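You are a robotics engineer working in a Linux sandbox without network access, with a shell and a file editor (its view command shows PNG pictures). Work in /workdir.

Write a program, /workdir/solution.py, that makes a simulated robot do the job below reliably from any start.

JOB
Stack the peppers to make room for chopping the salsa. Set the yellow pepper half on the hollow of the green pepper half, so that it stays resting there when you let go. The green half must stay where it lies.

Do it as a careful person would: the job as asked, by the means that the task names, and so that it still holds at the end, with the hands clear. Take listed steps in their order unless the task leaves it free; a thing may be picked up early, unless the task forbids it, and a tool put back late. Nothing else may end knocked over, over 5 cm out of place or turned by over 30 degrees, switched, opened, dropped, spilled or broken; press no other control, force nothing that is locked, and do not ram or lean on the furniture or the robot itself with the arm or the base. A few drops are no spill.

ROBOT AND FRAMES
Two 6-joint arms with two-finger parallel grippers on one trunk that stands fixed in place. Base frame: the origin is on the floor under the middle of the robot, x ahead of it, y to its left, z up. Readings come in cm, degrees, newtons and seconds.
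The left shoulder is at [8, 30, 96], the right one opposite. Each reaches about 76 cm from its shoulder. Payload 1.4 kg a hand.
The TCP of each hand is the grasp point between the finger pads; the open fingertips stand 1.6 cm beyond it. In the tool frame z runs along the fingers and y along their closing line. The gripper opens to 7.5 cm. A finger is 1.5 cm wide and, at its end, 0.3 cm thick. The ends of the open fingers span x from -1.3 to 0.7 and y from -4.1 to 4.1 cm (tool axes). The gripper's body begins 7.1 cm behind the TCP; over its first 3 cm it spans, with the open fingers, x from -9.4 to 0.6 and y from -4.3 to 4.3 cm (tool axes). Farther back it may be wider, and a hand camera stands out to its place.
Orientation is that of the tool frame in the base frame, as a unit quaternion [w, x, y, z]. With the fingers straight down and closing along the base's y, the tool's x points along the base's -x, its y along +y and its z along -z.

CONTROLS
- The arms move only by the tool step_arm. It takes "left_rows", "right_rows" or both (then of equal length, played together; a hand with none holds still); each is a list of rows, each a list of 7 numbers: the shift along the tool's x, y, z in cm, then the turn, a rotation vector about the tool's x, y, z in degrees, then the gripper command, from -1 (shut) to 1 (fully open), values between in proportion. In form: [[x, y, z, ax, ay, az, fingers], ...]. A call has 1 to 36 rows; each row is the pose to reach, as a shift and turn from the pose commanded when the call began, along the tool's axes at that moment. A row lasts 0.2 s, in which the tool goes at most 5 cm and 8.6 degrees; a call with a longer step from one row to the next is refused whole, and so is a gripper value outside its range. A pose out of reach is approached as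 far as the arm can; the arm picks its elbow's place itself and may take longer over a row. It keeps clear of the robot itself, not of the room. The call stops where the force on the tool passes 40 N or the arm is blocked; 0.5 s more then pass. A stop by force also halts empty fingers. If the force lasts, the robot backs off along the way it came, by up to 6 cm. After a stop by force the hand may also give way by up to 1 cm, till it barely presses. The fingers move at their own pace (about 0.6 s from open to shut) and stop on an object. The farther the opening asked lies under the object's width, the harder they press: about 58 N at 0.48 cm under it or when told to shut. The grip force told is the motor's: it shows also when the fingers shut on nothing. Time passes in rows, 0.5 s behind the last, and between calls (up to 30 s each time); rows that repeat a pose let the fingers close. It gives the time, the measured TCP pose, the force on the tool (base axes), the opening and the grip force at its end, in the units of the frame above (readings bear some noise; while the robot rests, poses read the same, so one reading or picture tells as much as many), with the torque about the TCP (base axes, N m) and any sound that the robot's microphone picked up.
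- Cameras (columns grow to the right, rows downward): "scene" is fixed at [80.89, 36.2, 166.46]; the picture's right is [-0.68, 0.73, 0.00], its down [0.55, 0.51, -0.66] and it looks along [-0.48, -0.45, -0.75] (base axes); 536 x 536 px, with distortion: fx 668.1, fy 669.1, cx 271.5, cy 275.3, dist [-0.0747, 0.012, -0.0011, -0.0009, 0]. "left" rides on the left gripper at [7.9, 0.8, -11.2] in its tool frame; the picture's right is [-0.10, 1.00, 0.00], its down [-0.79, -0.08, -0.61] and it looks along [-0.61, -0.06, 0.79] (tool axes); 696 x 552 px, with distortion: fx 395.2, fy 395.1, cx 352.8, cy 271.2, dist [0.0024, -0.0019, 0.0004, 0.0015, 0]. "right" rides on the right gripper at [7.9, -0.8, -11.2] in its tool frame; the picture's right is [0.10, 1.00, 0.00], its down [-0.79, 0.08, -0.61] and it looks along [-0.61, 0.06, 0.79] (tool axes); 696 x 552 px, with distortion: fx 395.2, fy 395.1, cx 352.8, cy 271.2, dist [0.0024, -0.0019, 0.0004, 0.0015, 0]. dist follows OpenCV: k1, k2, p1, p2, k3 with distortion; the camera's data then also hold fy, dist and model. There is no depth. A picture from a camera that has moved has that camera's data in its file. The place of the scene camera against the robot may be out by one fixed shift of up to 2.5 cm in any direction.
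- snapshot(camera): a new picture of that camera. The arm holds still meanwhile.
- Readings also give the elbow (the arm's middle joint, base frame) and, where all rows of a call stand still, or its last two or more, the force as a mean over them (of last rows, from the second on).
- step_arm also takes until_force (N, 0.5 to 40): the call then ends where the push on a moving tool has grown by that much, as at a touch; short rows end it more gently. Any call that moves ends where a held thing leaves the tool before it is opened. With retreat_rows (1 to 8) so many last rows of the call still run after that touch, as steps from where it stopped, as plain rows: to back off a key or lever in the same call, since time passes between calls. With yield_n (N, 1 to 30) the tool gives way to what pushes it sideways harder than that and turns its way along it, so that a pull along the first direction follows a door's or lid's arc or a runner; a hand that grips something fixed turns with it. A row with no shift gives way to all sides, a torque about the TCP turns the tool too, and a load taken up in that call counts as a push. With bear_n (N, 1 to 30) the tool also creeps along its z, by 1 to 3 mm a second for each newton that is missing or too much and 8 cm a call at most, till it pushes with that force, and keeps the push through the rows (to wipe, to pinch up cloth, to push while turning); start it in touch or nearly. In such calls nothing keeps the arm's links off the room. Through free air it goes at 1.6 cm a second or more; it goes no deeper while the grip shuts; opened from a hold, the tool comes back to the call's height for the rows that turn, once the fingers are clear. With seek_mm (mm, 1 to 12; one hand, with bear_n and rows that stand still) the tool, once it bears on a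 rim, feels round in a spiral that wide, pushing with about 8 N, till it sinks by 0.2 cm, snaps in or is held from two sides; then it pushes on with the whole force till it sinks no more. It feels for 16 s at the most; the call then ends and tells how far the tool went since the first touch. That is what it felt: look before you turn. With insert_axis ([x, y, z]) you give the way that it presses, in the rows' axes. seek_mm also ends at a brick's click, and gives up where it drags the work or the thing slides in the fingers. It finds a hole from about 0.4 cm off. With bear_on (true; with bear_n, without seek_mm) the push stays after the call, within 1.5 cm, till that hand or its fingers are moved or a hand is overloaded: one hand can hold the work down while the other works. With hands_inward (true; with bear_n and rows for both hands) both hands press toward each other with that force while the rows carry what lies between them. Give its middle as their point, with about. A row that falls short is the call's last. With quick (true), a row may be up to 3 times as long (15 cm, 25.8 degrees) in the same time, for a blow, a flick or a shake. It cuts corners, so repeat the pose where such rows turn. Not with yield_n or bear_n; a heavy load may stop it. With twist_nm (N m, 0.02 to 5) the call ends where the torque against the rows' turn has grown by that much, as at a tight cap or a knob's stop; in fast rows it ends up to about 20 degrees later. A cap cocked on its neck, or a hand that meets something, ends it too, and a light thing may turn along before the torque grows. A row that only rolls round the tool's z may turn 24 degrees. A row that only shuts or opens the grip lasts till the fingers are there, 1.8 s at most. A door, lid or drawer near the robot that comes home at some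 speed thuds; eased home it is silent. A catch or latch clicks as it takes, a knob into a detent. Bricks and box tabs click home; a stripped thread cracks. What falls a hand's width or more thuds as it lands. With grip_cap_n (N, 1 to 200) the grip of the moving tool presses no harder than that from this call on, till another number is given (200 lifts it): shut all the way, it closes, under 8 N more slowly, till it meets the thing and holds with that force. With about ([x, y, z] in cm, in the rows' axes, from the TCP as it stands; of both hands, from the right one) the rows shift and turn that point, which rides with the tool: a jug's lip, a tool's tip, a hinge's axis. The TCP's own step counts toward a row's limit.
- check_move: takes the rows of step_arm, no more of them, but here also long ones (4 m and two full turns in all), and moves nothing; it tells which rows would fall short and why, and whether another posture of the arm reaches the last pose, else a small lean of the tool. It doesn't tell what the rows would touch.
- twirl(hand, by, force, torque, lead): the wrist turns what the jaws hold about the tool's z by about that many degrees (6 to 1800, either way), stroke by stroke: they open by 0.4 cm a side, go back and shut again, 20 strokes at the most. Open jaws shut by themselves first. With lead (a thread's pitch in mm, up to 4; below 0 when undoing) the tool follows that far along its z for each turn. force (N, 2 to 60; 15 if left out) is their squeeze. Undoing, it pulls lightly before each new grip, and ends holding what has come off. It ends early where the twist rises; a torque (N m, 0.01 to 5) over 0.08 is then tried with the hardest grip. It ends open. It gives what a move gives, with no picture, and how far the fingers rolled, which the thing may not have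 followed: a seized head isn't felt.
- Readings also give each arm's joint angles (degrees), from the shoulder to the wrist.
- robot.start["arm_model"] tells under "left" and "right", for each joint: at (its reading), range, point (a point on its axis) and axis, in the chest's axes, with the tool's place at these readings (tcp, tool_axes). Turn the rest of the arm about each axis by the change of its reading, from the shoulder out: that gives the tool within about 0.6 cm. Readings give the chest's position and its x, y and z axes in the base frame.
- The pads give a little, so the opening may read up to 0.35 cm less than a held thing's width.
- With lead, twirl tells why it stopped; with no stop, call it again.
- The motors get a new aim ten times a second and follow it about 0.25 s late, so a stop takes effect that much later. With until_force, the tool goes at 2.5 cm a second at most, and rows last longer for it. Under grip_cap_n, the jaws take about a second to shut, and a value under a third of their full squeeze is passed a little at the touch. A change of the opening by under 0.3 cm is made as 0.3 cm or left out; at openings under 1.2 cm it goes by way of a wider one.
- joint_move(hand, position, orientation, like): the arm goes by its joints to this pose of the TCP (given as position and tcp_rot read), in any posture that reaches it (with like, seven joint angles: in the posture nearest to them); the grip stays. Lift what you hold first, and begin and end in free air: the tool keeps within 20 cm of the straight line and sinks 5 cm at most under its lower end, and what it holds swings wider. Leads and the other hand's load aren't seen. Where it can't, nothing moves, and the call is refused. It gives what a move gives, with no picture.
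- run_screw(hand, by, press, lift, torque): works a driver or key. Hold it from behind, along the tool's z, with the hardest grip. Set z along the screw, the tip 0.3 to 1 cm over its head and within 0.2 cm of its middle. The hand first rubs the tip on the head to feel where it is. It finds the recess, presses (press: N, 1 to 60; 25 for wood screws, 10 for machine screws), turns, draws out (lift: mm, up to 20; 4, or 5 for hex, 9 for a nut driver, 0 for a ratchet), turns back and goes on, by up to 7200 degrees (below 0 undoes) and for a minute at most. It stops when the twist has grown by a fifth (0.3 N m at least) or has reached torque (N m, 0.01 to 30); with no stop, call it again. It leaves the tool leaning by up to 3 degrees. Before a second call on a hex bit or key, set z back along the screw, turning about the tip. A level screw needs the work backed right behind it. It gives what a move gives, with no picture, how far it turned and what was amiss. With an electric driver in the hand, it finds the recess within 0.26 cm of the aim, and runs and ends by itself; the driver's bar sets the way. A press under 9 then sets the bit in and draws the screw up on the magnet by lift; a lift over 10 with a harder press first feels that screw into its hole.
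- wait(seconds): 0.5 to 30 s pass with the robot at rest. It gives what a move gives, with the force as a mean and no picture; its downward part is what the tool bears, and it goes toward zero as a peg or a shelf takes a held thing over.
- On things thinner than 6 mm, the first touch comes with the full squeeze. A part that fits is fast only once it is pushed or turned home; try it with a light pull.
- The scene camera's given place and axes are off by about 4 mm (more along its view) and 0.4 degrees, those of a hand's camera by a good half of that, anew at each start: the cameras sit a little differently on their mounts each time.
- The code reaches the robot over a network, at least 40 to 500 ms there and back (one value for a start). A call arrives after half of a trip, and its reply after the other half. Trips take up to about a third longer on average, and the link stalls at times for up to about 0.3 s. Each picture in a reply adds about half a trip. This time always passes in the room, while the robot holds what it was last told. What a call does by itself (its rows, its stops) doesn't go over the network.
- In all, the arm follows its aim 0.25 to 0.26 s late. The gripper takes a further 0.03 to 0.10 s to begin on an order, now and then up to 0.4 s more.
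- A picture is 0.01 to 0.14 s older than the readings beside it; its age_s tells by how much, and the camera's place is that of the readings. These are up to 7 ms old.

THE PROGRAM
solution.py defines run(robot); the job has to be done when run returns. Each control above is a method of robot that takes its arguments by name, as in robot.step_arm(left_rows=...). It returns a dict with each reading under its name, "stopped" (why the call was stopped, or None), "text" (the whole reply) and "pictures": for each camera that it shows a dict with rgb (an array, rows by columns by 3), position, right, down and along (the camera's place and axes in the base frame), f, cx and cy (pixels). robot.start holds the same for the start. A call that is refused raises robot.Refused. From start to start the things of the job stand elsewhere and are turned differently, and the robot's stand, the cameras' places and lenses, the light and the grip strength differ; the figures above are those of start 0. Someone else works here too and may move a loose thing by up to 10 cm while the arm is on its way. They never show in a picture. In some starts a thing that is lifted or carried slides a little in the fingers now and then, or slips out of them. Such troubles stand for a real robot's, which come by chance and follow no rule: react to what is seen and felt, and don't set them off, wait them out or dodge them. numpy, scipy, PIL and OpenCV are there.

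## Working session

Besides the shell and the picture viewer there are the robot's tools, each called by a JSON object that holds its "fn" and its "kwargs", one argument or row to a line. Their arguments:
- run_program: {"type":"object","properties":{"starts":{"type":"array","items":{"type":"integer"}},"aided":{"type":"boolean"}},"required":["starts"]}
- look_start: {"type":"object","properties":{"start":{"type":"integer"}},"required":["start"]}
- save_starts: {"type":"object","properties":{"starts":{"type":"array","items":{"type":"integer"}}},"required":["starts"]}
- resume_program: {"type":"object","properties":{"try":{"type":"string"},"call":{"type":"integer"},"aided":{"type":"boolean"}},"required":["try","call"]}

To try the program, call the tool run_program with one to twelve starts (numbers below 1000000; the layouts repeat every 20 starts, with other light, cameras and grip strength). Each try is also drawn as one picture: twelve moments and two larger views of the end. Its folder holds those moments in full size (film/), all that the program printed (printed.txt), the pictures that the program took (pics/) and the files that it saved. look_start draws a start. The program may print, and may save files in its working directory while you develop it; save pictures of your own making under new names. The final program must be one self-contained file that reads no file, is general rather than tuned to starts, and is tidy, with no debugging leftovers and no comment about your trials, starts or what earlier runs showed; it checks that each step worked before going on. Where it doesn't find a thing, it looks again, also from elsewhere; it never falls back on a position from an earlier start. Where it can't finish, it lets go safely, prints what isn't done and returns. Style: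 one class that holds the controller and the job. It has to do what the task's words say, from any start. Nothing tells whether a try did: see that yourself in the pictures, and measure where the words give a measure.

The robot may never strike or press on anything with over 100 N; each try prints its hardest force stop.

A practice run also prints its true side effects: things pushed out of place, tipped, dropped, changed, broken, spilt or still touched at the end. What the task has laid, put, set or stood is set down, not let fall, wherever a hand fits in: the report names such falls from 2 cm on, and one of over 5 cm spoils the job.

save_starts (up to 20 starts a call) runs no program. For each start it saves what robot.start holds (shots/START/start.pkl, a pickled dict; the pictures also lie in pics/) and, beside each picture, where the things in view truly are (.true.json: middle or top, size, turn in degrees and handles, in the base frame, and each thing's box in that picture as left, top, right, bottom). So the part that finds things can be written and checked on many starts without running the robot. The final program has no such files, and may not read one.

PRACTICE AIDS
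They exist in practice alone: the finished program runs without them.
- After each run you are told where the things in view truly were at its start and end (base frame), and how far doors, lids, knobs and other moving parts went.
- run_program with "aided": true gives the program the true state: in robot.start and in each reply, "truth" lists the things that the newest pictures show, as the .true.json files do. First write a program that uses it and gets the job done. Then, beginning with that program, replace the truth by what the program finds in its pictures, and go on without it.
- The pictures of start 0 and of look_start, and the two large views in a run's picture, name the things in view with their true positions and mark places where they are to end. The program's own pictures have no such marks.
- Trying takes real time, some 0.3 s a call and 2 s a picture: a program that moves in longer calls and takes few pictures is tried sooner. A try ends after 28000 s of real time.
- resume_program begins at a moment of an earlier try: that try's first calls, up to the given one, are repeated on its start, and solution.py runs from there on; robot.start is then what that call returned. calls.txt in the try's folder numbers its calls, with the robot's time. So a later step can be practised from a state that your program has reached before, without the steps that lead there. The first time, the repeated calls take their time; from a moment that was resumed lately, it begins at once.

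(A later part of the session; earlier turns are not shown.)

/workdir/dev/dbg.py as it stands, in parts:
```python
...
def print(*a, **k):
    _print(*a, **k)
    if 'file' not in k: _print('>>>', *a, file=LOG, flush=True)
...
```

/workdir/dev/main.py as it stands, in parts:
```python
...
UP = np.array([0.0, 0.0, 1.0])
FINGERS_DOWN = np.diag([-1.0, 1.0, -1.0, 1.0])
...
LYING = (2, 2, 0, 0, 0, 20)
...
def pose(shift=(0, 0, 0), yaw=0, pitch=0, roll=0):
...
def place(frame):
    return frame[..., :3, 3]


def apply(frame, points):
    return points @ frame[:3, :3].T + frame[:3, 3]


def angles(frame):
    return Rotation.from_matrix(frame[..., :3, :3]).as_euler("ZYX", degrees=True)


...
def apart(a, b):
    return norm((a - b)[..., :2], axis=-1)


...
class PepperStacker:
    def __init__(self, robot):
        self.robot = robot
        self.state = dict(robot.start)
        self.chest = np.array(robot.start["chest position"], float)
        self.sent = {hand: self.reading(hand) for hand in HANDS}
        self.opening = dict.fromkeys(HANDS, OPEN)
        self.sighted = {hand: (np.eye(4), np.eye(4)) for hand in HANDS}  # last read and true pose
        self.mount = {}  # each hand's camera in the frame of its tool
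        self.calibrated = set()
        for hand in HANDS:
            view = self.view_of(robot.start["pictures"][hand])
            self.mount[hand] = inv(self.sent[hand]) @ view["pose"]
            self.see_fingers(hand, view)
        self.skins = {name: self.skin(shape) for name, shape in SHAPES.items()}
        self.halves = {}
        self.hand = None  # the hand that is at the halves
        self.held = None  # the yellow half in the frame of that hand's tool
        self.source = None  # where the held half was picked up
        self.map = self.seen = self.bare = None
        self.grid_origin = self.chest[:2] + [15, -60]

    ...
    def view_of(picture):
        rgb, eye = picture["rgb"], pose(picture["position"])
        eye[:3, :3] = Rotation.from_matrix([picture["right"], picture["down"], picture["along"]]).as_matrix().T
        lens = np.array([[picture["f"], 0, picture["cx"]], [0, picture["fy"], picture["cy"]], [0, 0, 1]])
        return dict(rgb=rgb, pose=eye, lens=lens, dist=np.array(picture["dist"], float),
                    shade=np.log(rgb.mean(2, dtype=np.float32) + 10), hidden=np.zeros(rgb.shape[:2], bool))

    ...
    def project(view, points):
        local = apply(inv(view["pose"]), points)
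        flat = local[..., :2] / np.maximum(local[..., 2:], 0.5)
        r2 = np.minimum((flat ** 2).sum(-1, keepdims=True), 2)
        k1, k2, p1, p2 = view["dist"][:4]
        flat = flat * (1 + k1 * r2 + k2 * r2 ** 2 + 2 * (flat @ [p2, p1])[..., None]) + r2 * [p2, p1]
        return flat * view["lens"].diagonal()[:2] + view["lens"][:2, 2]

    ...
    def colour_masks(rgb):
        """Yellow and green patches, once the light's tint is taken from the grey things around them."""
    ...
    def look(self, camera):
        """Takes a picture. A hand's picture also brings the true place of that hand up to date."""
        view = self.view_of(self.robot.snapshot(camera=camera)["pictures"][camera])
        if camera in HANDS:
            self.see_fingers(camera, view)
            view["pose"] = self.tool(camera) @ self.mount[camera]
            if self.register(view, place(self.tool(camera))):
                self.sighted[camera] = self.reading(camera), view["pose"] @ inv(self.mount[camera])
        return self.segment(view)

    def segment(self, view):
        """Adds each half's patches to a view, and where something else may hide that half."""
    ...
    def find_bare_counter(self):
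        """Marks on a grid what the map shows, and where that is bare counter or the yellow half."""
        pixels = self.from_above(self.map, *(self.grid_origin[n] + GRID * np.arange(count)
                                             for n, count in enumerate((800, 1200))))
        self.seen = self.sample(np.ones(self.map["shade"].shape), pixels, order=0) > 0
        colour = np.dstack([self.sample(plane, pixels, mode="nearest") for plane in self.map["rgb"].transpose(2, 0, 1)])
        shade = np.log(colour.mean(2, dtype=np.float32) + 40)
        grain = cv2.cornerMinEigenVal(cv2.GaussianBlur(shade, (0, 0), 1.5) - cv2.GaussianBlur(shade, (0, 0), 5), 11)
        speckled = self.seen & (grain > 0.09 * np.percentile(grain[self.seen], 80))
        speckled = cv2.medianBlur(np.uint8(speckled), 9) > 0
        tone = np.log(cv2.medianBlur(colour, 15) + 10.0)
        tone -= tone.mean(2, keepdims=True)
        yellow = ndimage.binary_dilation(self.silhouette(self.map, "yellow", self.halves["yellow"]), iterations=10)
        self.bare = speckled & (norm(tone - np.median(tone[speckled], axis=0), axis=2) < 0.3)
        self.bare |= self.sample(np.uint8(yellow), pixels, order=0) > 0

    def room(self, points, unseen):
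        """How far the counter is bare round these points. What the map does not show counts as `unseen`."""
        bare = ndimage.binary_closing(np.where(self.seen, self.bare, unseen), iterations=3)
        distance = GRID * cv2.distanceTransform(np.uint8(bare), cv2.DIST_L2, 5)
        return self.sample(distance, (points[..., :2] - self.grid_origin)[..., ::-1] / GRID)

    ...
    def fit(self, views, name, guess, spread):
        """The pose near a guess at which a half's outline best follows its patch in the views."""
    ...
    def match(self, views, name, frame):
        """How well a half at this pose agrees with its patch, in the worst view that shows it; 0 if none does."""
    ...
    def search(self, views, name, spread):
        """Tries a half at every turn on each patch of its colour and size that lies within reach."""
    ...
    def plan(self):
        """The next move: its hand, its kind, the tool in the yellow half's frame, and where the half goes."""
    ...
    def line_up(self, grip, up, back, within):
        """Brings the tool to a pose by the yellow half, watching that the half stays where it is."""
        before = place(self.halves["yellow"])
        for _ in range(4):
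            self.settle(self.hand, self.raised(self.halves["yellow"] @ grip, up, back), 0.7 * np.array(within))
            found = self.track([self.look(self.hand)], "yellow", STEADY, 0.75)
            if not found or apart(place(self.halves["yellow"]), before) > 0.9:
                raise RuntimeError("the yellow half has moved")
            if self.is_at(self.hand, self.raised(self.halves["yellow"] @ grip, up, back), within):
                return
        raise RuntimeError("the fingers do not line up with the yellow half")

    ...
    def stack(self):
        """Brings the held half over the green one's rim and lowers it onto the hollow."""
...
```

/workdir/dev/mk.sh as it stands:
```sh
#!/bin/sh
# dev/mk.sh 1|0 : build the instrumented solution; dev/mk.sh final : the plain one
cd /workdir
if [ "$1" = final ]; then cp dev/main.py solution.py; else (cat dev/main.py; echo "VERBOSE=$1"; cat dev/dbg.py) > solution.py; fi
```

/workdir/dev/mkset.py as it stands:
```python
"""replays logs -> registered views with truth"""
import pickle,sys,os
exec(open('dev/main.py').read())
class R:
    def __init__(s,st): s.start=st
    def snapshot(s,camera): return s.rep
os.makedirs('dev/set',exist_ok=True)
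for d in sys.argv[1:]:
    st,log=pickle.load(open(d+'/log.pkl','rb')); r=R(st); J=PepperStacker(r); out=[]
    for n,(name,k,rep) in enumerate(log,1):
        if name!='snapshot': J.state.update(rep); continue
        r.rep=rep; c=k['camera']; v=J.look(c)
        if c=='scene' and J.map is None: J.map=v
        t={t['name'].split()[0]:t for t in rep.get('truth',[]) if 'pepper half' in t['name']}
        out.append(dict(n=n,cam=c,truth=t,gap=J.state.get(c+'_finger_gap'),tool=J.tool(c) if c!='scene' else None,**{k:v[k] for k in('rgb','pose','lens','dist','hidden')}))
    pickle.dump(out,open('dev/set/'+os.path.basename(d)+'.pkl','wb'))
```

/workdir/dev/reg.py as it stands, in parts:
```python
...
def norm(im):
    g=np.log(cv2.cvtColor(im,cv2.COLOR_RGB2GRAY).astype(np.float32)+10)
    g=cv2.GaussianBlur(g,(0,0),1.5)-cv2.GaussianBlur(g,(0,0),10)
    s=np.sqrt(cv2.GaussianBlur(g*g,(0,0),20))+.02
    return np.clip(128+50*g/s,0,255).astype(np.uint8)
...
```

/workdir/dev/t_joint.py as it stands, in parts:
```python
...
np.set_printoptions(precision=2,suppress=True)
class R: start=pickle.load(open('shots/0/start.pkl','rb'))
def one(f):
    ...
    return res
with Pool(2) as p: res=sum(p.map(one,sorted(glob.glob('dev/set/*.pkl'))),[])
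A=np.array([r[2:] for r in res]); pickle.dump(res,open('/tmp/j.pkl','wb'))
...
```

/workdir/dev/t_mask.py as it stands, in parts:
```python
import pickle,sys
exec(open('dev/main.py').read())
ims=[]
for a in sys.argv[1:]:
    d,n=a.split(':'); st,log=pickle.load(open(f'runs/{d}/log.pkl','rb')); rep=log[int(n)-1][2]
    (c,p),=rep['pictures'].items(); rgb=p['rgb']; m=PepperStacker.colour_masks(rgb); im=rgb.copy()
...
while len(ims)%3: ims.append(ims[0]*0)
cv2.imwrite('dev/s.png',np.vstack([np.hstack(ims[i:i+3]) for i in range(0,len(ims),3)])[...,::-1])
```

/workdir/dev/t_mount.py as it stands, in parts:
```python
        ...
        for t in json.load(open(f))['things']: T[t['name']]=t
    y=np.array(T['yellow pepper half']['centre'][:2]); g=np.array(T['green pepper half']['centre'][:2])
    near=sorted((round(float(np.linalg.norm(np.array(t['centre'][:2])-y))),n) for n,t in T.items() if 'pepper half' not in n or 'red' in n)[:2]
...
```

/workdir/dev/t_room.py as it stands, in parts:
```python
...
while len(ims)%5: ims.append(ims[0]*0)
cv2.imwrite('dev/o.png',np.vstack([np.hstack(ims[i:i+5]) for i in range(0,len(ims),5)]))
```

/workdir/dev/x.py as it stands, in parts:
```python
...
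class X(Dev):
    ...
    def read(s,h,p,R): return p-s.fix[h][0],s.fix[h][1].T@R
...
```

```bash
cd /workdir; cat > dev/t_plan.py <<'E'
import pickle,glob,sys
from multiprocessing import Pool
exec(open('dev/main.py').read()); cv2.setNumThreads(1)
np.set_printoptions(precision=1,suppress=True)
class R:
    def __init__(s,st): s.start=st
def one(d):
    st,log=pickle.load(open(d+'/log.pkl','rb')); J=PepperStacker(R(st))
    p=[rep['pictures']['scene'] for n,k,rep in log if n=='snapshot' and k['camera']=='scene'][0]
    J.map=J.segment(J.view_of(p))
    if not all([J.search([J.map],n,LYING) for n in ('green','yellow')]): return d,'not found',None
    J.find_bare_counter(); m=J.plan(); Y=J.halves['yellow']; T=Y@m[2]
    tips=J.room(apply(Y,np.array([[-4,0,0],[4,0,0]])),True)
    c=place(Y); G=np.stack(np.broadcast_arrays(c[0]+np.arange(-15,15,.125)[:,None],c[1]+np.arange(-15,15,.125),90),-1); r=J.room(G,False); px=J.project(J.map,G).astype(np.float32)
    im=cv2.remap(J.map['rgb'],px[...,0],px[...,1],1); im[r==0]=im[r==0]*.5+[0,0,100]; im=im[::-1,::-1,::-1].copy(); cv2.putText(im,d[9:],(2,14),0,.5,(0,255,255),1)
    return d,f"{int(d.split('start')[1])%20} {m[0]} {m[1]} {angles(T@FINGERS_DOWN)} tips {tips}",im
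with Pool(2) as p: res=p.map(one,sys.argv[1:])
for d,t,_ in res: print(d[5:],t)
ims=[r[2] for r in res if r[2] is not None]
while len(ims)%6: ims.append(ims[0]*0)
cv2.imwrite('dev/o.png',np.vstack([np.hstack(ims[i:i+6]) for i in range(0,len(ims),6)]))
E
python3 dev/t_plan.py runs/025_start14* runs/025_start15* runs/024_start12[6-9] runs/022_start11[2-9] runs/022_start12[03] runs/019_start7 runs/024_start130
```

```text
025_start141 1 left stack [-83.2 -29.7   9.2] tips [12.   8.3]
025_start142 not found
025_start145 5 left stack [ 29.9 -40.    0. ] tips [14.7 12. ]
025_start147 7 right draw [127.1  -0.  -32. ] tips [5.2 3.8]
025_start148 8 right stack [ 91.3 -30.    0. ] tips [10.2  8.7]
025_start151 11 right stack [ 60.8 -25.    0. ] tips [6.3 2.3]
025_start155 15 left stack [-90.7 -30.    0. ] tips [11.4  3.4]
025_start156 16 left shift [-17.4 -25.    0. ] tips [10.9 13.3]
024_start126 6 left stack [  0.3 -45.   -0. ] tips [12.3 12.4]
024_start127 7 right stack [ 74.2 -29.7  -9.2] tips [ 6.2 14.2]
024_start128 8 left stack [-85.8 -35.    0. ] tips [12.   8.8]
024_start129 9 left stack [ 13.5 -25.    0. ] tips [9.5 7.8]
022_start112 12 left draw [ 69.9   0.  -25. ] tips [6.2 6.3]
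022_start113 13 left stack [-55.6 -40.   -0. ] tips [7.6 8.2]
022_start114 14 left stack [-68. -45.   0.] tips [ 6.6 12.4]
022_start115 15 left stack [-89.2 -30.    0. ] tips [10.9  2.8]
022_start116 16 left shift [-23.1 -25.    0. ] tips [10.1 13.2]
022_start117 17 left stack [-21.1 -45.   -0. ] tips [13.5 13.8]
022_start118 18 left draw [-83.  -0.  40.] tips [16.6 10.8]
022_start119 19 left stack [-25.8 -40.    0. ] tips [7.6 9.7]
022_start120 0 left shift [-85.7 -30.    0. ] tips [ 6.  13.2]
022_start123 3 left draw [ 84.9  -0.  -40. ] tips [17.5 10.1]
019_start7 7 left stack [-109.4  -39.5   10.4] tips [ 5. 13.]
024_start130 10 right stack [ 15.2 -40.    0. ] tips [ 9.9 11.6]
```

View /workdir/dev/o.png

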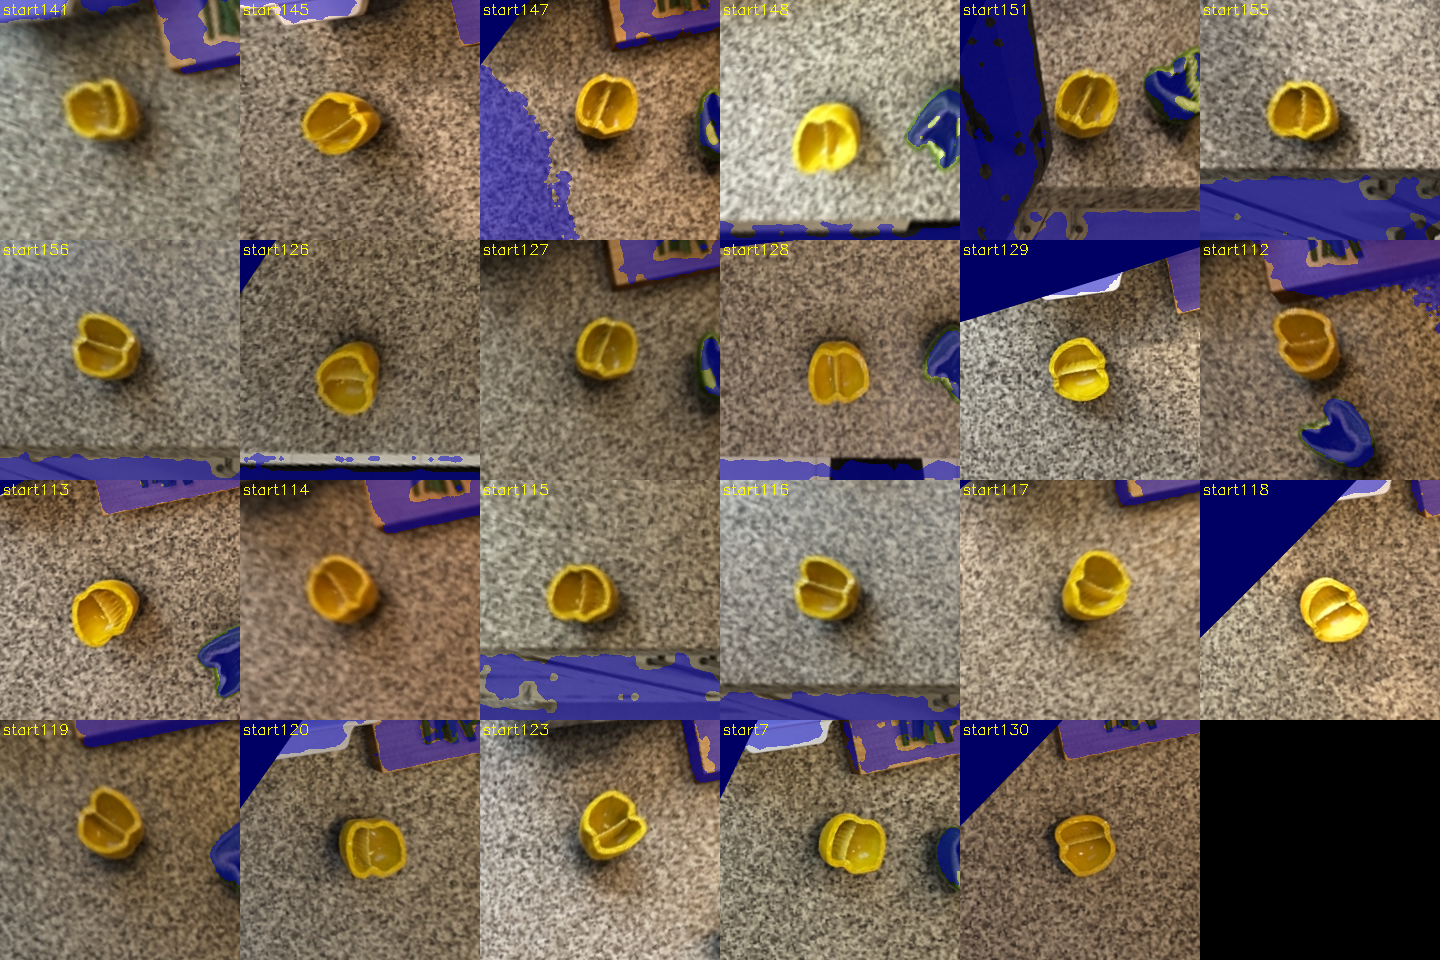

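```bash
cd /workdir; python3 - <<'E'
s=open('dev/main.py').read()
def rep(a,b):
    global s
    assert s.count(a)==1,(s.count(a),a)
    s=s.replace(a,b)
rep('''        tone = np.log(cv2.medianBlur(colour, 15) + 10.0)
        tone -= tone.mean(2, keepdims=True)
''','''        # Light may make the counter much warmer or cooler, but hardly greener.
        tone = np.log(cv2.medianBlur(colour, 15) + 10.0) @ np.array([[1.3, 0, -1.3], [2, -4, 2]]).T
''')
rep("axis=2) < 0.3)","axis=2) < 1)")
open('dev/main.py','w').write(s)
t=open('dev/t_plan.py').read()
t=t.replace("c=place(Y); G=np.stack(np.broadcast_arrays(c[0]+np.arange(-15,15,.125)[:,None],c[1]+np.arange(-15,15,.125),90),-1)","c=[58,0]; G=np.stack(np.broadcast_arrays(c[0]+np.arange(-33,33,.3)[:,None],c[1]+np.arange(-39,39,.3),90),-1)")
open('dev/t_plan.py','w').write(t)
E
python3 dev/t_plan.py runs/025_start14* runs/025_start15* runs/024_start12[6-9] runs/022_start11[2-9] runs/022_start12[03] runs/019_start7 runs/024_start130 | awk '{print $1,$2,$3,$4}' | column -c 160; head -12 runs/025_start142/log.txt | cut -c1-150
```

```text
[1|2.1]   mv l 6 tool [30.28 29.83 96.23] lag [-0.24  0.04 -0.43] gap 7.51 0.0 F [-1.1, -0.3, -2.8] 
[2|5.9]   mv l 16 tool [ 19.86  53.59 101.81] lag [-0.15 -0.4  -0.2 ] gap 7.51 0.0 F [-1.9, -4.4, -3.5] 
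[3|7.7]   mv r 6 tool [ 30.61 -29.84  96.03] lag [-0.04  0.03 -0.44] gap 7.51 0.0 F [1.6, 0.2, -1.6] 
[4|11.4]   mv r 16 tool [ 20.05 -53.69 101.91] lag [ 0.04  0.32 -0.1 ] gap 7.51 0.1 F [-1.1, 3.6, -1.8] 
[5|11.4] search green none
[5|11.4] search yellow True ['s'] mid [59.71 24.9  91.5 ] yaw -116 tilt 0 iou [0.9] | TRUE [59.3, 23.6, 91.5] -118.0 0
[6|17.0]   mv l 21 tool [ 55.71  25.54 103.29] lag [-0.02  0.26  0.29] gap 7.51 0.1 F [-11.3, 1.3, -6.7] 
[7|17.0]   look left 999 fix [0.52 1.52 0.37] [ 0.12 -2.54 -3.68] mount [  8.08   0.67 -11.38]
[8|22.4]   mv l 21 tool [ 20.53  55.42 102.23] lag [ 0.   -0.09 -0.15] gap 7.51 0.1 F [0.3, -1.9, 0.0] 
[8|22.4] search green none
[8|22.4] search green none
[9|28.4]   mv l 24 tool [ 48.29  13.66 103.24] lag [0.01 0.22 0.24] gap 7.51 0.0 F [-5.2, 2.7, -3.3] bash: column: command not found
```

View /workdir/dev/o.png

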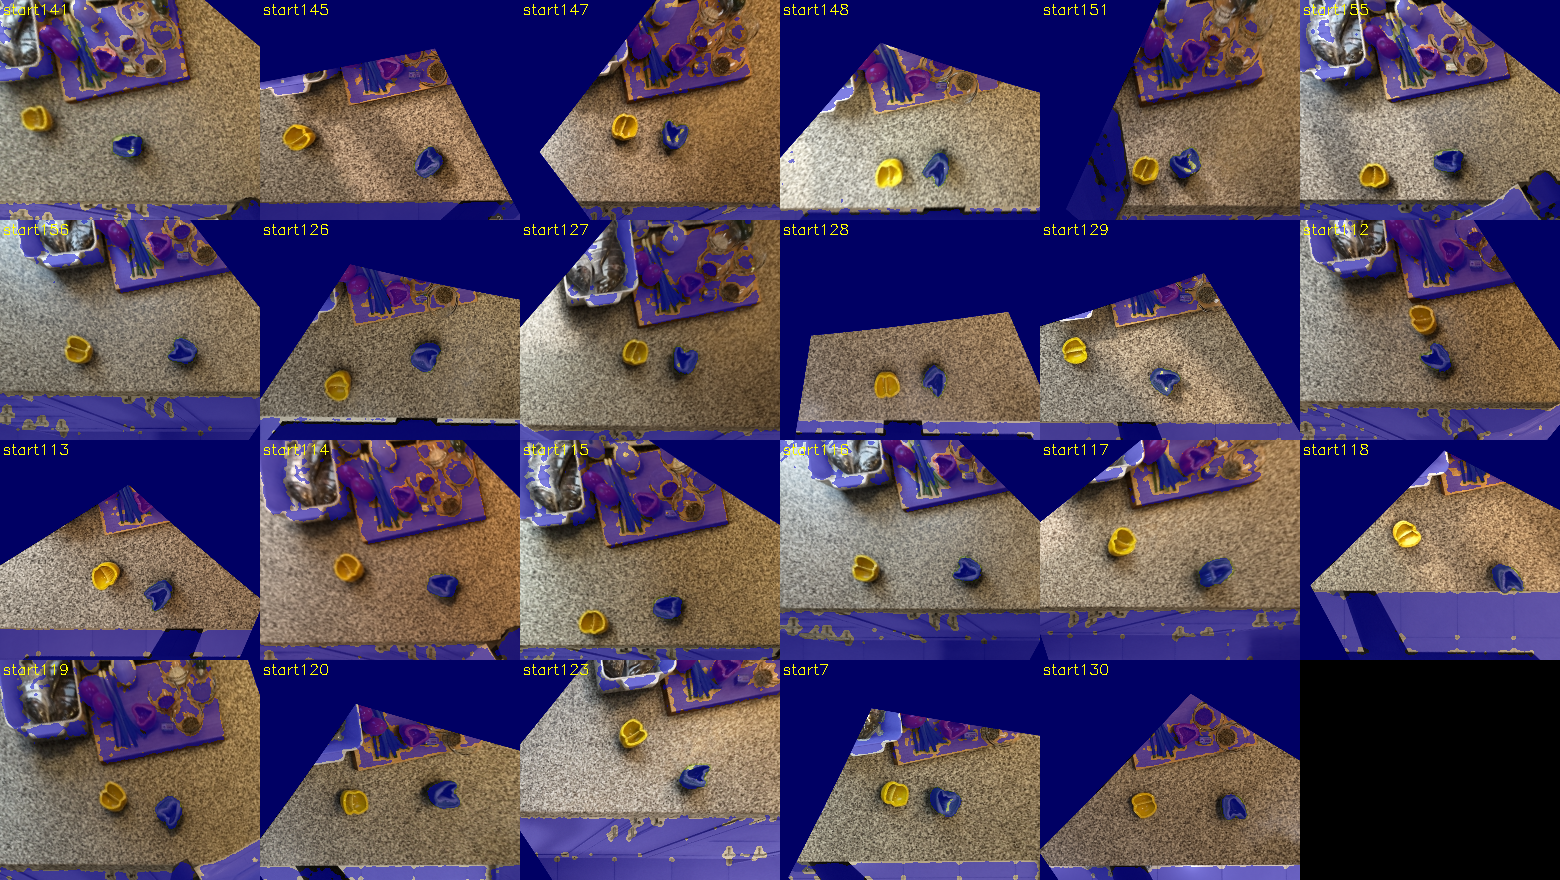

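```bash
cd /workdir; cat > dev/t_green.py <<'E'
import pickle,sys
exec(open('dev/main.py').read())
ims=[]
for a in sys.argv[1:]:
    d,n=a.split(':'); st,log=pickle.load(open(f'runs/{d}/log.pkl','rb')); rep=log[int(n)-1][2]
    (c,p),=rep['pictures'].items(); rgb=p['rgb']; m=PepperStacker.colour_masks(rgb); im=rgb.copy()
    t=[t for t in rep.get('truth',[]) if t['name'].startswith('green pepper')]
    cx,cy=PepperStacker.project(PepperStacker.view_of(p),np.array(t[0]['centre']))
    for k,col in (('yellow',(255,0,255)),('green',(0,255,255))): cv2.drawContours(im,cv2.findContours(np.uint8(m[k]),0,1)[0],-1,col)
    w=170 if c!='scene' else 60
    for I in (rgb,im):
        I=cv2.getRectSubPix(I,(2*w,int(1.5*w)),(cx,cy)); I=cv2.resize(I,(384,288),interpolation=cv2.INTER_LINEAR); cv2.putText(I,a,(3,14),0,.5,(255,0,0),1); ims.append(I)
while len(ims)%4: ims.append(ims[0]*0)
cv2.imwrite('dev/s.png',np.vstack([np.hstack(ims[i:i+4]) for i in range(0,len(ims),4)])[...,::-1])
E
python3 dev/t_green.py 025_start142:5 025_start142:7 024_start124:31 020_start20:3
```

```text
(no output)
```

View /workdir/dev/s.png

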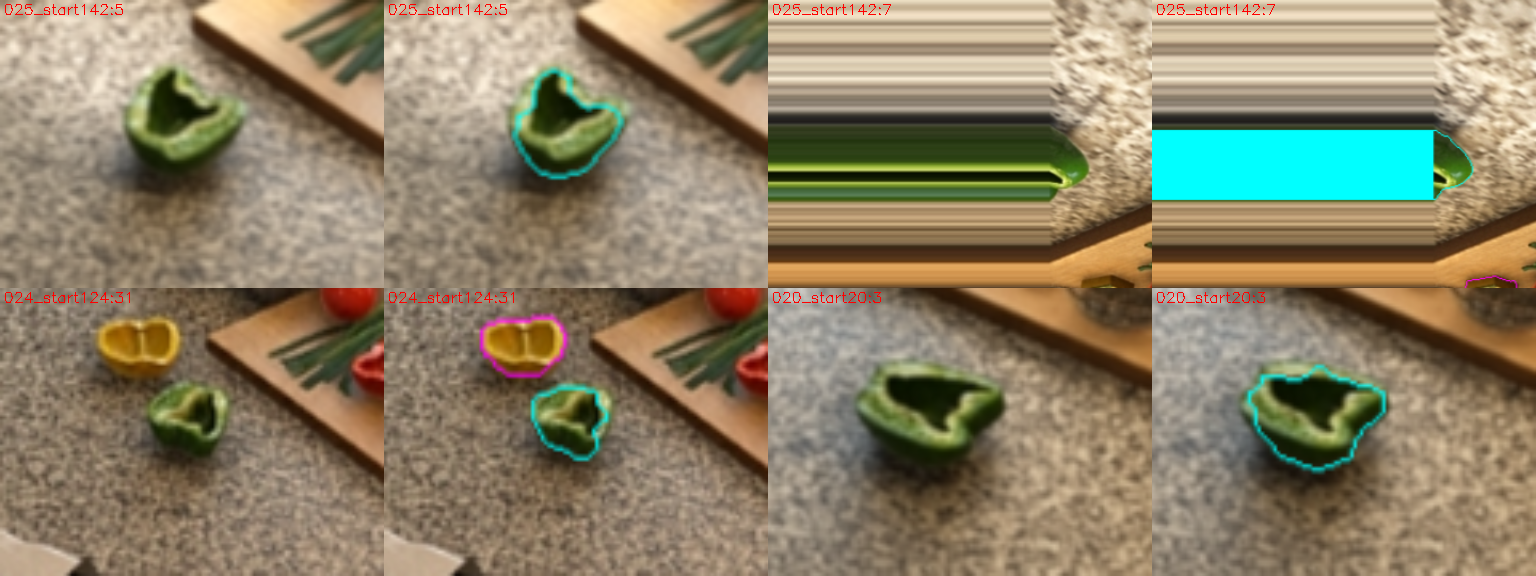

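```bash
cd /workdir; python3 dev/mkset.py runs/025_start1* runs/024_start12[46] >/dev/null; cat > dev/t_g2.py <<'E'
import pickle,sys,glob
from multiprocessing import Pool
src=open('dev/main.py').read()
for a in sys.argv[1:]:
    if '=>' in a: o,n=a.split('=>'); assert o in src,o; src=src.replace(o,n)
exec(src); cv2.setNumThreads(1)
np.set_printoptions(precision=2,suppress=True)
class R: start=pickle.load(open('shots/0/start.pkl','rb'))
J=PepperStacker(R())
def one(f):
    res=[]; off=None
    V=pickle.load(open(f,'rb'))
    for v in V:
        t=v['truth'].get('green')
        if not t or t['tilt']>3: continue
        if v['cam']!='scene' and norm(place(v['tool'])-t['centre'])>9: continue
        J.segment(v)
        if off is None:
            y=v['truth']['yellow']; F=J.fit([v],'yellow',pose([*y['centre'][:2],90],y['yaw']),LYING); F=J.fit([v],'yellow',F,LYING); off=(apply(F,1.5*UP)-y['centre'])*[1,1,0]
        F=J.fit([v],'green',pose(off+[*t['centre'][:2],90],t['yaw']),LYING)
        res.append((v['cam']=='scene',J.match([v],'green',F),apart(apply(F,1.8*UP)-off,np.array(t['centre'])),abs((angles(F)[0]-t['yaw']+180)%360-180)))
    return res
with Pool(2) as p: A=np.array(sum(p.map(one,sorted(glob.glob('dev/set/*.pkl'))),[]))
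for s in (1,0):
    B=A[(A[:,0]==s)&(A[:,1]>0)]; print('scene' if s else 'hand',len(B),'lowest',np.sort(B[:,1])[:8],'mean',B[:,1].mean().round(3),'err',B[:,2].mean().round(3),B[:,2].max().round(2),'yaw',B[:,3].mean().round(1),B[:,3].max().round())
E
python3 dev/t_g2.py; python3 dev/t_g2.py '(h < 150) & (s > 0.24)=>(h < 150) & (s > 0.17)';  python3 dev/t_g2.py '(h > 55) & (h < 150) & (s > 0.24)=>(h > 55) & (h < 150) & ((s > 0.24) | (s * v > 18))'; python3 dev/t_g2.py '(h > 55) & (h < 150) & (s > 0.24)=>(h > 55) & (h < 150) & ((s > 0.24) | (s * v > 12))'
```

```text
scene 146 lowest [0.51 0.75 0.76 0.76 0.76 0.77 0.78 0.79] mean 0.933 err 0.324 0.97 yaw 3.2 61.0
hand 91 lowest [0.81 0.83 0.85 0.89 0.9  0.93 0.93 0.93] mean 0.958 err 0.282 0.93 yaw 1.5 7.0
scene 147 lowest [0.56 0.84 0.85 0.86 0.87 0.89 0.89 0.91] mean 0.95 err 0.329 1.13 yaw 2.8 65.0
hand 91 lowest [0.82 0.86 0.86 0.9  0.94 0.94 0.94 0.94] mean 0.963 err 0.291 0.91 yaw 1.7 25.0
scene 145 lowest [0.52 0.86 0.88 0.88 0.89 0.89 0.9  0.9 ] mean 0.952 err 0.308 0.95 yaw 2.4 19.0
hand 91 lowest [0.81 0.86 0.91 0.92 0.93 0.94 0.94 0.94] mean 0.963 err 0.278 0.93 yaw 1.5 7.0
scene 146 lowest [0.55 0.88 0.88 0.89 0.89 0.9  0.9  0.9 ] mean 0.949 err 0.308 0.96 yaw 2.7 62.0
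hand 91 lowest [0.82 0.87 0.94 0.94 0.94 0.94 0.94 0.95] mean 0.963 err 0.279 0.9 yaw 1.5 7.0
```

```bash
cd /workdir; python3 - <<'E'
s=open('dev/main.py').read()
a='(h > 55) & (h < 150) & (s > 0.24)'
assert s.count(a)==1
s=s.replace(a,'(h > 55) & (h < 150) & ((s > 0.24) | (s * v > 16))')
open('dev/main.py','w').write(s)
E
cat > dev/moved.py <<'E'
import re,sys,numpy as np
for d in sys.argv[1:]:
    L=open(d+'/log.txt').read().split('\n'); P=[]
    for l in L:
        m=re.search(r"(search|track) yellow True (\[.*?\]) mid \[(.*?)\]",l)
        if m: P.append(np.array(m[3].split(),float))
        if 'gap 6.' in l or 'gap 1.' in l: break
    P=np.array(P); d1=np.linalg.norm(P-P[0],axis=1).max()
    if d1>0.8: print(d,round(d1,1))
E
python3 dev/moved.py runs/019_* runs/02[0-2]_* runs/02[45]_*; dev/mk.sh 1
```

```text
runs/020_start23 4.8
runs/020_start32 7.4
runs/022_start118 2.0
runs/024_start129 0.9
```

{"fn": "run_program", "kwargs": {
  "starts": [2004,3005,4006,5007,6008,7009,8010,9011,10012,20018,30003,40000]
}}

```text
start 2004: the program ran to its end; ended at 66 s after 30 calls; force stops 0; side effects: none; picture: runs/026_start2004/film.png
truly, at the start (base frame, cm): yellow pepper half middle [53.6, 27.6, 91.5], turned 70.0 degrees; green pepper half middle [51.4, 4.4, 91.8], turned -120.0 degrees; kitchen scale tare button middle [45.8, -73.1, 91.9], slid to -0.0 (shut 0.0, open 0.2); kitchen scale middle [54.0, -67.0, 90.9], turned -86.0 degrees; top pan unit pan drawer middle [54.6, -65.4, 77.0], slid to 0.0 (shut 0.0, open 47.5)
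truly, at the end (base frame, cm): yellow pepper half middle [51.7, 4.2, 94.7], turned 60.0 degrees; green pepper half middle [51.5, 4.4, 91.8], turned -120.0 degrees; kitchen scale middle [54.0, -67.0, 90.9], turned -86.0 degrees; top pan unit pan drawer middle [54.6, -65.4, 77.0], slid to 0.0 (shut 0.0, open 47.5)
truly, parts that move: kitchen scale tare button slides from 0 (shut) to 2 (open) mm: -0 at the start, -0 to -0 on the way, -0 at the end; top pan unit pan drawer slides from 0 (shut) to 475 (open) mm: 0 at the start, 0 to 0 on the way, 0 at the end
The yellow half rests on the hollow of the green half.

start 3005: the program ran to its end; ended at 60 s after 31 calls; force stops 0; side effects: none; picture: runs/026_start3005/film.png
truly, at the start (base frame, cm): yellow pepper half middle [49.9, 24.7, 91.5], turned -53.0 degrees; green pepper half middle [42.4, -13.4, 91.8], turned -24.0 degrees; kitchen scale middle [54.0, -72.0, 90.9], turned -86.0 degrees
truly, at the end (base frame, cm): yellow pepper half middle [42.8, -13.3, 94.7], turned -112.0 degrees; green pepper half middle [42.4, -13.4, 91.8], turned -24.0 degrees; kitchen scale tare button middle [45.8, -78.1, 91.9], slid to -0.0 (shut 0.0, open 0.2); kitchen scale middle [54.0, -72.0, 90.9], turned -86.0 degrees
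truly, parts that move: kitchen scale tare button slides from 0 (shut) to 2 (open) mm: -0 at the start, -0 to -0 on the way, -0 at the end
The yellow half rests on the hollow of the green half.

start 4006: the program ran to its end; ended at 67 s after 29 calls; force stops 0; side effects: none; picture: runs/026_start4006/film.png
truly, at the start (base frame, cm): yellow pepper half middle [42.1, 14.8, 91.5], turned -91.0 degrees; green pepper half middle [50.8, -10.8, 91.8], turned -83.0 degrees; kitchen scale middle [54.0, -72.0, 90.9], turned -86.0 degrees
truly, at the end (base frame, cm): yellow pepper half middle [51.4, -11.1, 94.7], turned -131.0 degrees; green pepper half middle [51.0, -11.2, 91.8], turned -83.0 degrees; kitchen scale tare button middle [45.8, -78.1, 91.9], slid to -0.0 (shut 0.0, open 0.2); kitchen scale middle [54.0, -72.0, 90.9], turned -86.0 degrees
truly, parts that move: kitchen scale tare button slides from 0 (shut) to 2 (open) mm: -0 at the start, -0 to -0 on the way, -0 at the end
The yellow half rests on the hollow of the green half.

start 5007: the program ran to its end; ended at 59 s after 33 calls; force stops 0; side effects: none; picture: runs/026_start5007/film.png
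truly, at the start (base frame, cm): yellow pepper half middle [50.8, 6.8, 91.5], turned 162.0 degrees; green pepper half middle [48.7, -7.5, 91.8], turned 12.0 degrees; teaspoon middle [46.0, 65.0, 90.7], turned -82.0 degrees; kitchen scale middle [54.0, -77.0, 90.9], turned -86.0 degrees; pastry brush middle [54.0, 67.0, 90.6], turned -75.0 degrees
truly, at the end (base frame, cm): yellow pepper half middle [48.8, -7.5, 94.6], turned -167.0 degrees; green pepper half middle [48.7, -7.5, 91.8], turned 12.0 degrees; teaspoon middle [46.0, 65.0, 90.7], turned -82.0 degrees; pastry brush middle [54.0, 67.0, 90.6], turned -75.0 degrees; kitchen scale tare button middle [45.8, -83.1, 91.9], slid to -0.0 (shut 0.0, open 0.2); kitchen scale middle [54.0, -77.0, 90.9], turned -86.0 degrees
truly, parts that move: kitchen scale tare button slides from 0 (shut) to 2 (open) mm: -0 at the start, -0 to -0 on the way, -0 at the end
The yellow half rests on the hollow of the green half.

start 6008: the program ran to its end; ended at 63 s after 33 calls; force stops 0; side effects: none; picture: runs/026_start6008/film.png
truly, at the start (base frame, cm): yellow pepper half middle [42.6, 5.7, 91.5], turned -174.0 degrees; green pepper half middle [44.0, -7.8, 91.8], turned 171.0 degrees; kitchen scale middle [54.0, -72.0, 90.9], turned -86.0 degrees
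truly, at the end (base frame, cm): yellow pepper half middle [43.8, -8.0, 94.6], turned 175.0 degrees; green pepper half middle [44.0, -7.8, 91.8], turned 171.0 degrees; teaspoon middle [46.0, 70.0, 90.7], turned -82.0 degrees; kitchen scale tare button middle [45.8, -78.1, 91.9], slid to -0.0 (shut 0.0, open 0.2); kitchen scale middle [54.0, -72.0, 90.9], turned -86.0 degrees; pastry brush middle [54.0, 72.0, 90.6], turned -75.0 degrees
truly, parts that move: kitchen scale tare button slides from 0 (shut) to 2 (open) mm: -0 at the start, -0 to -0 on the way, -0 at the end
The yellow half rests on the hollow of the green half.

start 7009: the program ran to its end; ended at 53 s after 29 calls; force stops 0; side effects: none; picture: runs/026_start7009/film.png
truly, at the start (base frame, cm): yellow pepper half middle [52.5, 27.4, 91.5], turned -78.0 degrees; green pepper half middle [43.8, 1.3, 91.8], turned -97.0 degrees; kitchen scale tare button middle [45.8, -73.1, 91.9], slid to -0.0 (shut 0.0, open 0.2); kitchen scale middle [54.0, -67.0, 90.9], turned -86.0 degrees; top pan unit pan drawer middle [54.6, -65.4, 77.0], slid to 0.0 (shut 0.0, open 47.5)
truly, at the end (base frame, cm): yellow pepper half middle [43.9, 1.3, 94.6], turned -107.0 degrees; green pepper half middle [43.8, 1.3, 91.8], turned -97.0 degrees; teaspoon middle [46.0, 75.0, 90.7], turned -82.0 degrees; kitchen scale middle [54.0, -67.0, 90.9], turned -86.0 degrees; pastry brush middle [54.0, 77.0, 90.6], turned -75.0 degrees; top pan unit pan drawer middle [54.6, -65.4, 77.0], slid to 0.0 (shut 0.0, open 47.5)
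truly, parts that move: kitchen scale tare button slides from 0 (shut) to 2 (open) mm: -0 at the start, -0 to -0 on the way, -0 at the end; top pan unit pan drawer slides from 0 (shut) to 475 (open) mm: 0 at the start, 0 to 0 on the way, 0 at the end
The yellow half rests on the hollow of the green half.

start 8010: the program ran to its end; ended at 55 s after 32 calls; force stops 0; side effects: none; picture: runs/026_start8010/film.png
truly, at the start (base frame, cm): yellow pepper half middle [49.0, 8.3, 91.5], turned 105.0 degrees; green pepper half middle [47.8, -17.4, 91.8], turned -148.0 degrees; kitchen scale tare button middle [45.8, -78.1, 91.9], slid to -0.0 (shut 0.0, open 0.2); kitchen scale middle [54.0, -72.0, 90.9], turned -86.0 degrees
truly, at the end (base frame, cm): yellow pepper half middle [47.8, -17.5, 94.6], turned 104.0 degrees; green pepper half middle [47.8, -17.5, 91.8], turned -148.0 degrees; kitchen scale tare button middle [45.8, -78.1, 91.9], slid to -0.0 (shut 0.0, open 0.2); pastry brush middle [54.0, 72.0, 90.6], turned -75.0 degrees; kitchen scale middle [54.0, -72.0, 90.9], turned -86.0 degrees
truly, parts that move: kitchen scale tare button slides from 0 (shut) to 2 (open) mm: -0 at the start, -0 to -0 on the way, -0 at the end
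The yellow half rests on the hollow of the green half.

start 9011: the program ran to its end; ended at 62 s after 31 calls; force stops 0; side effects: none; picture: runs/026_start9011/film.png
truly, at the start (base frame, cm): yellow pepper half middle [38.6, 9.4, 91.5], turned 156.0 degrees; green pepper half middle [40.7, -2.1, 91.8], turned 58.0 degrees; kitchen scale middle [54.0, -72.0, 90.9], turned -86.0 degrees
truly, at the end (base frame, cm): yellow pepper half middle [40.5, -2.1, 94.6], turned 157.0 degrees; green pepper half middle [40.7, -2.1, 91.8], turned 58.0 degrees; kitchen scale tare button middle [45.8, -78.1, 91.9], slid to -0.0 (shut 0.0, open 0.2); pastry brush middle [54.0, 72.0, 90.6], turned -75.0 degrees; kitchen scale middle [54.0, -72.0, 90.9], turned -86.0 degrees
truly, parts that move: kitchen scale tare button slides from 0 (shut) to 2 (open) mm: -0 at the start, -0 to -0 on the way, -0 at the end
The yellow half rests on the hollow of the green half.

start 10012: the program ran to its end; ended at 111 s after 51 calls; force stops 0; side effects: none; picture: runs/026_start10012/film.png
truly, at the start (base frame, cm): yellow pepper half middle [57.4, 0.7, 91.5], turned 103.0 degrees; green pepper half middle [46.4, -3.3, 91.8], turned 71.0 degrees; left middle cupboard door middle [39.9, 27.2, 50.5], turned to 0.0 degrees (shut 0.0, open 108.0); right middle cupboard door middle [39.9, -17.6, 50.5], turned to 0.0 degrees (shut 0.0, open 108.0); pepper bowl middle [73.7, -20.8, 93.7], turned -90.0 degrees; stock cube middle [72.9, -14.4, 92.3], turned -90.0 degrees
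truly, at the end (base frame, cm): yellow pepper half middle [46.2, -3.5, 94.7], turned 51.0 degrees; green pepper half middle [46.1, -3.8, 91.8], turned 73.0 degrees; kitchen scale tare button middle [50.8, -83.1, 91.9], slid to -0.0 (shut 0.0, open 0.2)
truly, parts that move: left middle cupboard door turns from 0 (shut) to 108 (open) degrees: 0 at the start, 0 to 0 on the way, 0 at the end; right middle cupboard door turns from 0 (shut) to 108 (open) degrees: 0 at the start, 0 to 0 on the way, 0 at the end; kitchen scale tare button slides from 0 (shut) to 2 (open) mm: -0 at the start, -0 to -0 on the way, -0 at the end
The yellow half rests on the hollow of the green half.

start 20018: the program ran to its end; ended at 99 s after 54 calls; force stops 0; side effects: none; picture: runs/026_start20018/film.png
truly, at the start (base frame, cm): yellow pepper half middle [63.2, 7.2, 91.5], turned -56.0 degrees; green pepper half middle [50.2, -21.4, 91.8], turned -145.0 degrees; teaspoon middle [61.0, 55.0, 90.7], turned -82.0 degrees; pastry brush middle [69.0, 57.0, 90.6], turned -75.0 degrees; left middle cupboard door middle [49.9, 17.2, 50.5], turned to 0.0 degrees (shut 0.0, open 108.0); right middle cupboard door middle [49.9, -27.6, 50.5], turned to 0.0 degrees (shut 0.0, open 108.0)
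truly, at the end (base frame, cm): yellow pepper half middle [50.3, -21.2, 94.6], turned -65.0 degrees; green pepper half middle [50.1, -21.4, 91.8], turned -145.0 degrees
truly, parts that move: left middle cupboard door turns from 0 (shut) to 108 (open) degrees: 0 at the start, 0 to 0 on the way, 0 at the end; right middle cupboard door turns from 0 (shut) to 108 (open) degrees: 0 at the start, 0 to 0 on the way, 0 at the end
The yellow half rests on the hollow of the green half.

start 30003: the program ran to its end; ended at 187 s after 77 calls; force stops 0; side effects: none; picture: runs/026_start30003/film.png
truly, at the start (base frame, cm): yellow pepper half middle [67.0, 7.4, 91.5], turned -58.0 degrees; green pepper half middle [54.4, -10.9, 91.8], turned -76.0 degrees; teaspoon middle [61.0, 55.0, 90.7], turned -82.0 degrees; pastry brush middle [69.0, 57.0, 90.6], turned -75.0 degrees; right middle cupboard door middle [49.9, -27.6, 50.5], turned to 0.0 degrees (shut 0.0, open 108.0); left middle cupboard door middle [49.9, 17.2, 50.5], turned to 0.0 degrees (shut 0.0, open 108.0); stock cube middle [82.9, -24.4, 92.3], turned -90.0 degrees; pepper bowl middle [83.7, -30.8, 93.7], turned -90.0 degrees
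truly, at the end (base frame, cm): yellow pepper half middle [54.7, -10.7, 94.7], turned -75.0 degrees; green pepper half middle [54.5, -10.9, 91.8], turned -75.0 degrees; teaspoon middle [61.0, 55.0, 90.7], turned -82.0 degrees
truly, parts that move: right middle cupboard door turns from 0 (shut) to 108 (open) degrees: 0 at the start, 0 to 0 on the way, 0 at the end; left middle cupboard door turns from 0 (shut) to 108 (open) degrees: 0 at the start, 0 to 0 on the way, 0 at the end
A step failed: no hand gets over the yellow half.
The yellow half rests on the hollow of the green half.

start 40000: the program ran to its end; ended at 67 s after 35 calls; force stops 0; side effects: none; picture: runs/026_start40000/film.png
truly, at the start (base frame, cm): yellow pepper half middle [50.3, 12.1, 91.5], turned -176.0 degrees; green pepper half middle [52.2, -13.9, 91.8], turned -53.0 degrees; kitchen scale tare button middle [45.8, -78.1, 91.9], slid to -0.0 (shut 0.0, open 0.2); kitchen scale middle [54.0, -72.0, 90.9], turned -86.0 degrees
truly, at the end (base frame, cm): yellow pepper half middle [52.4, -13.9, 94.7], turned -179.0 degrees; green pepper half middle [52.3, -13.9, 91.8], turned -53.0 degrees; kitchen scale tare button middle [45.8, -78.1, 91.9], slid to -0.0 (shut 0.0, open 0.2); kitchen scale middle [54.0, -72.0, 90.9], turned -86.0 degrees
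truly, parts that move: kitchen scale tare button slides from 0 (shut) to 2 (open) mm: -0 at the start, -0 to -0 on the way, -0 at the end; top pan unit pan drawer slides from 0 (shut) to 475 (open) mm: 0 at the start, 0 to 0 on the way, 0 at the end
The yellow half rests on the hollow of the green half.
```

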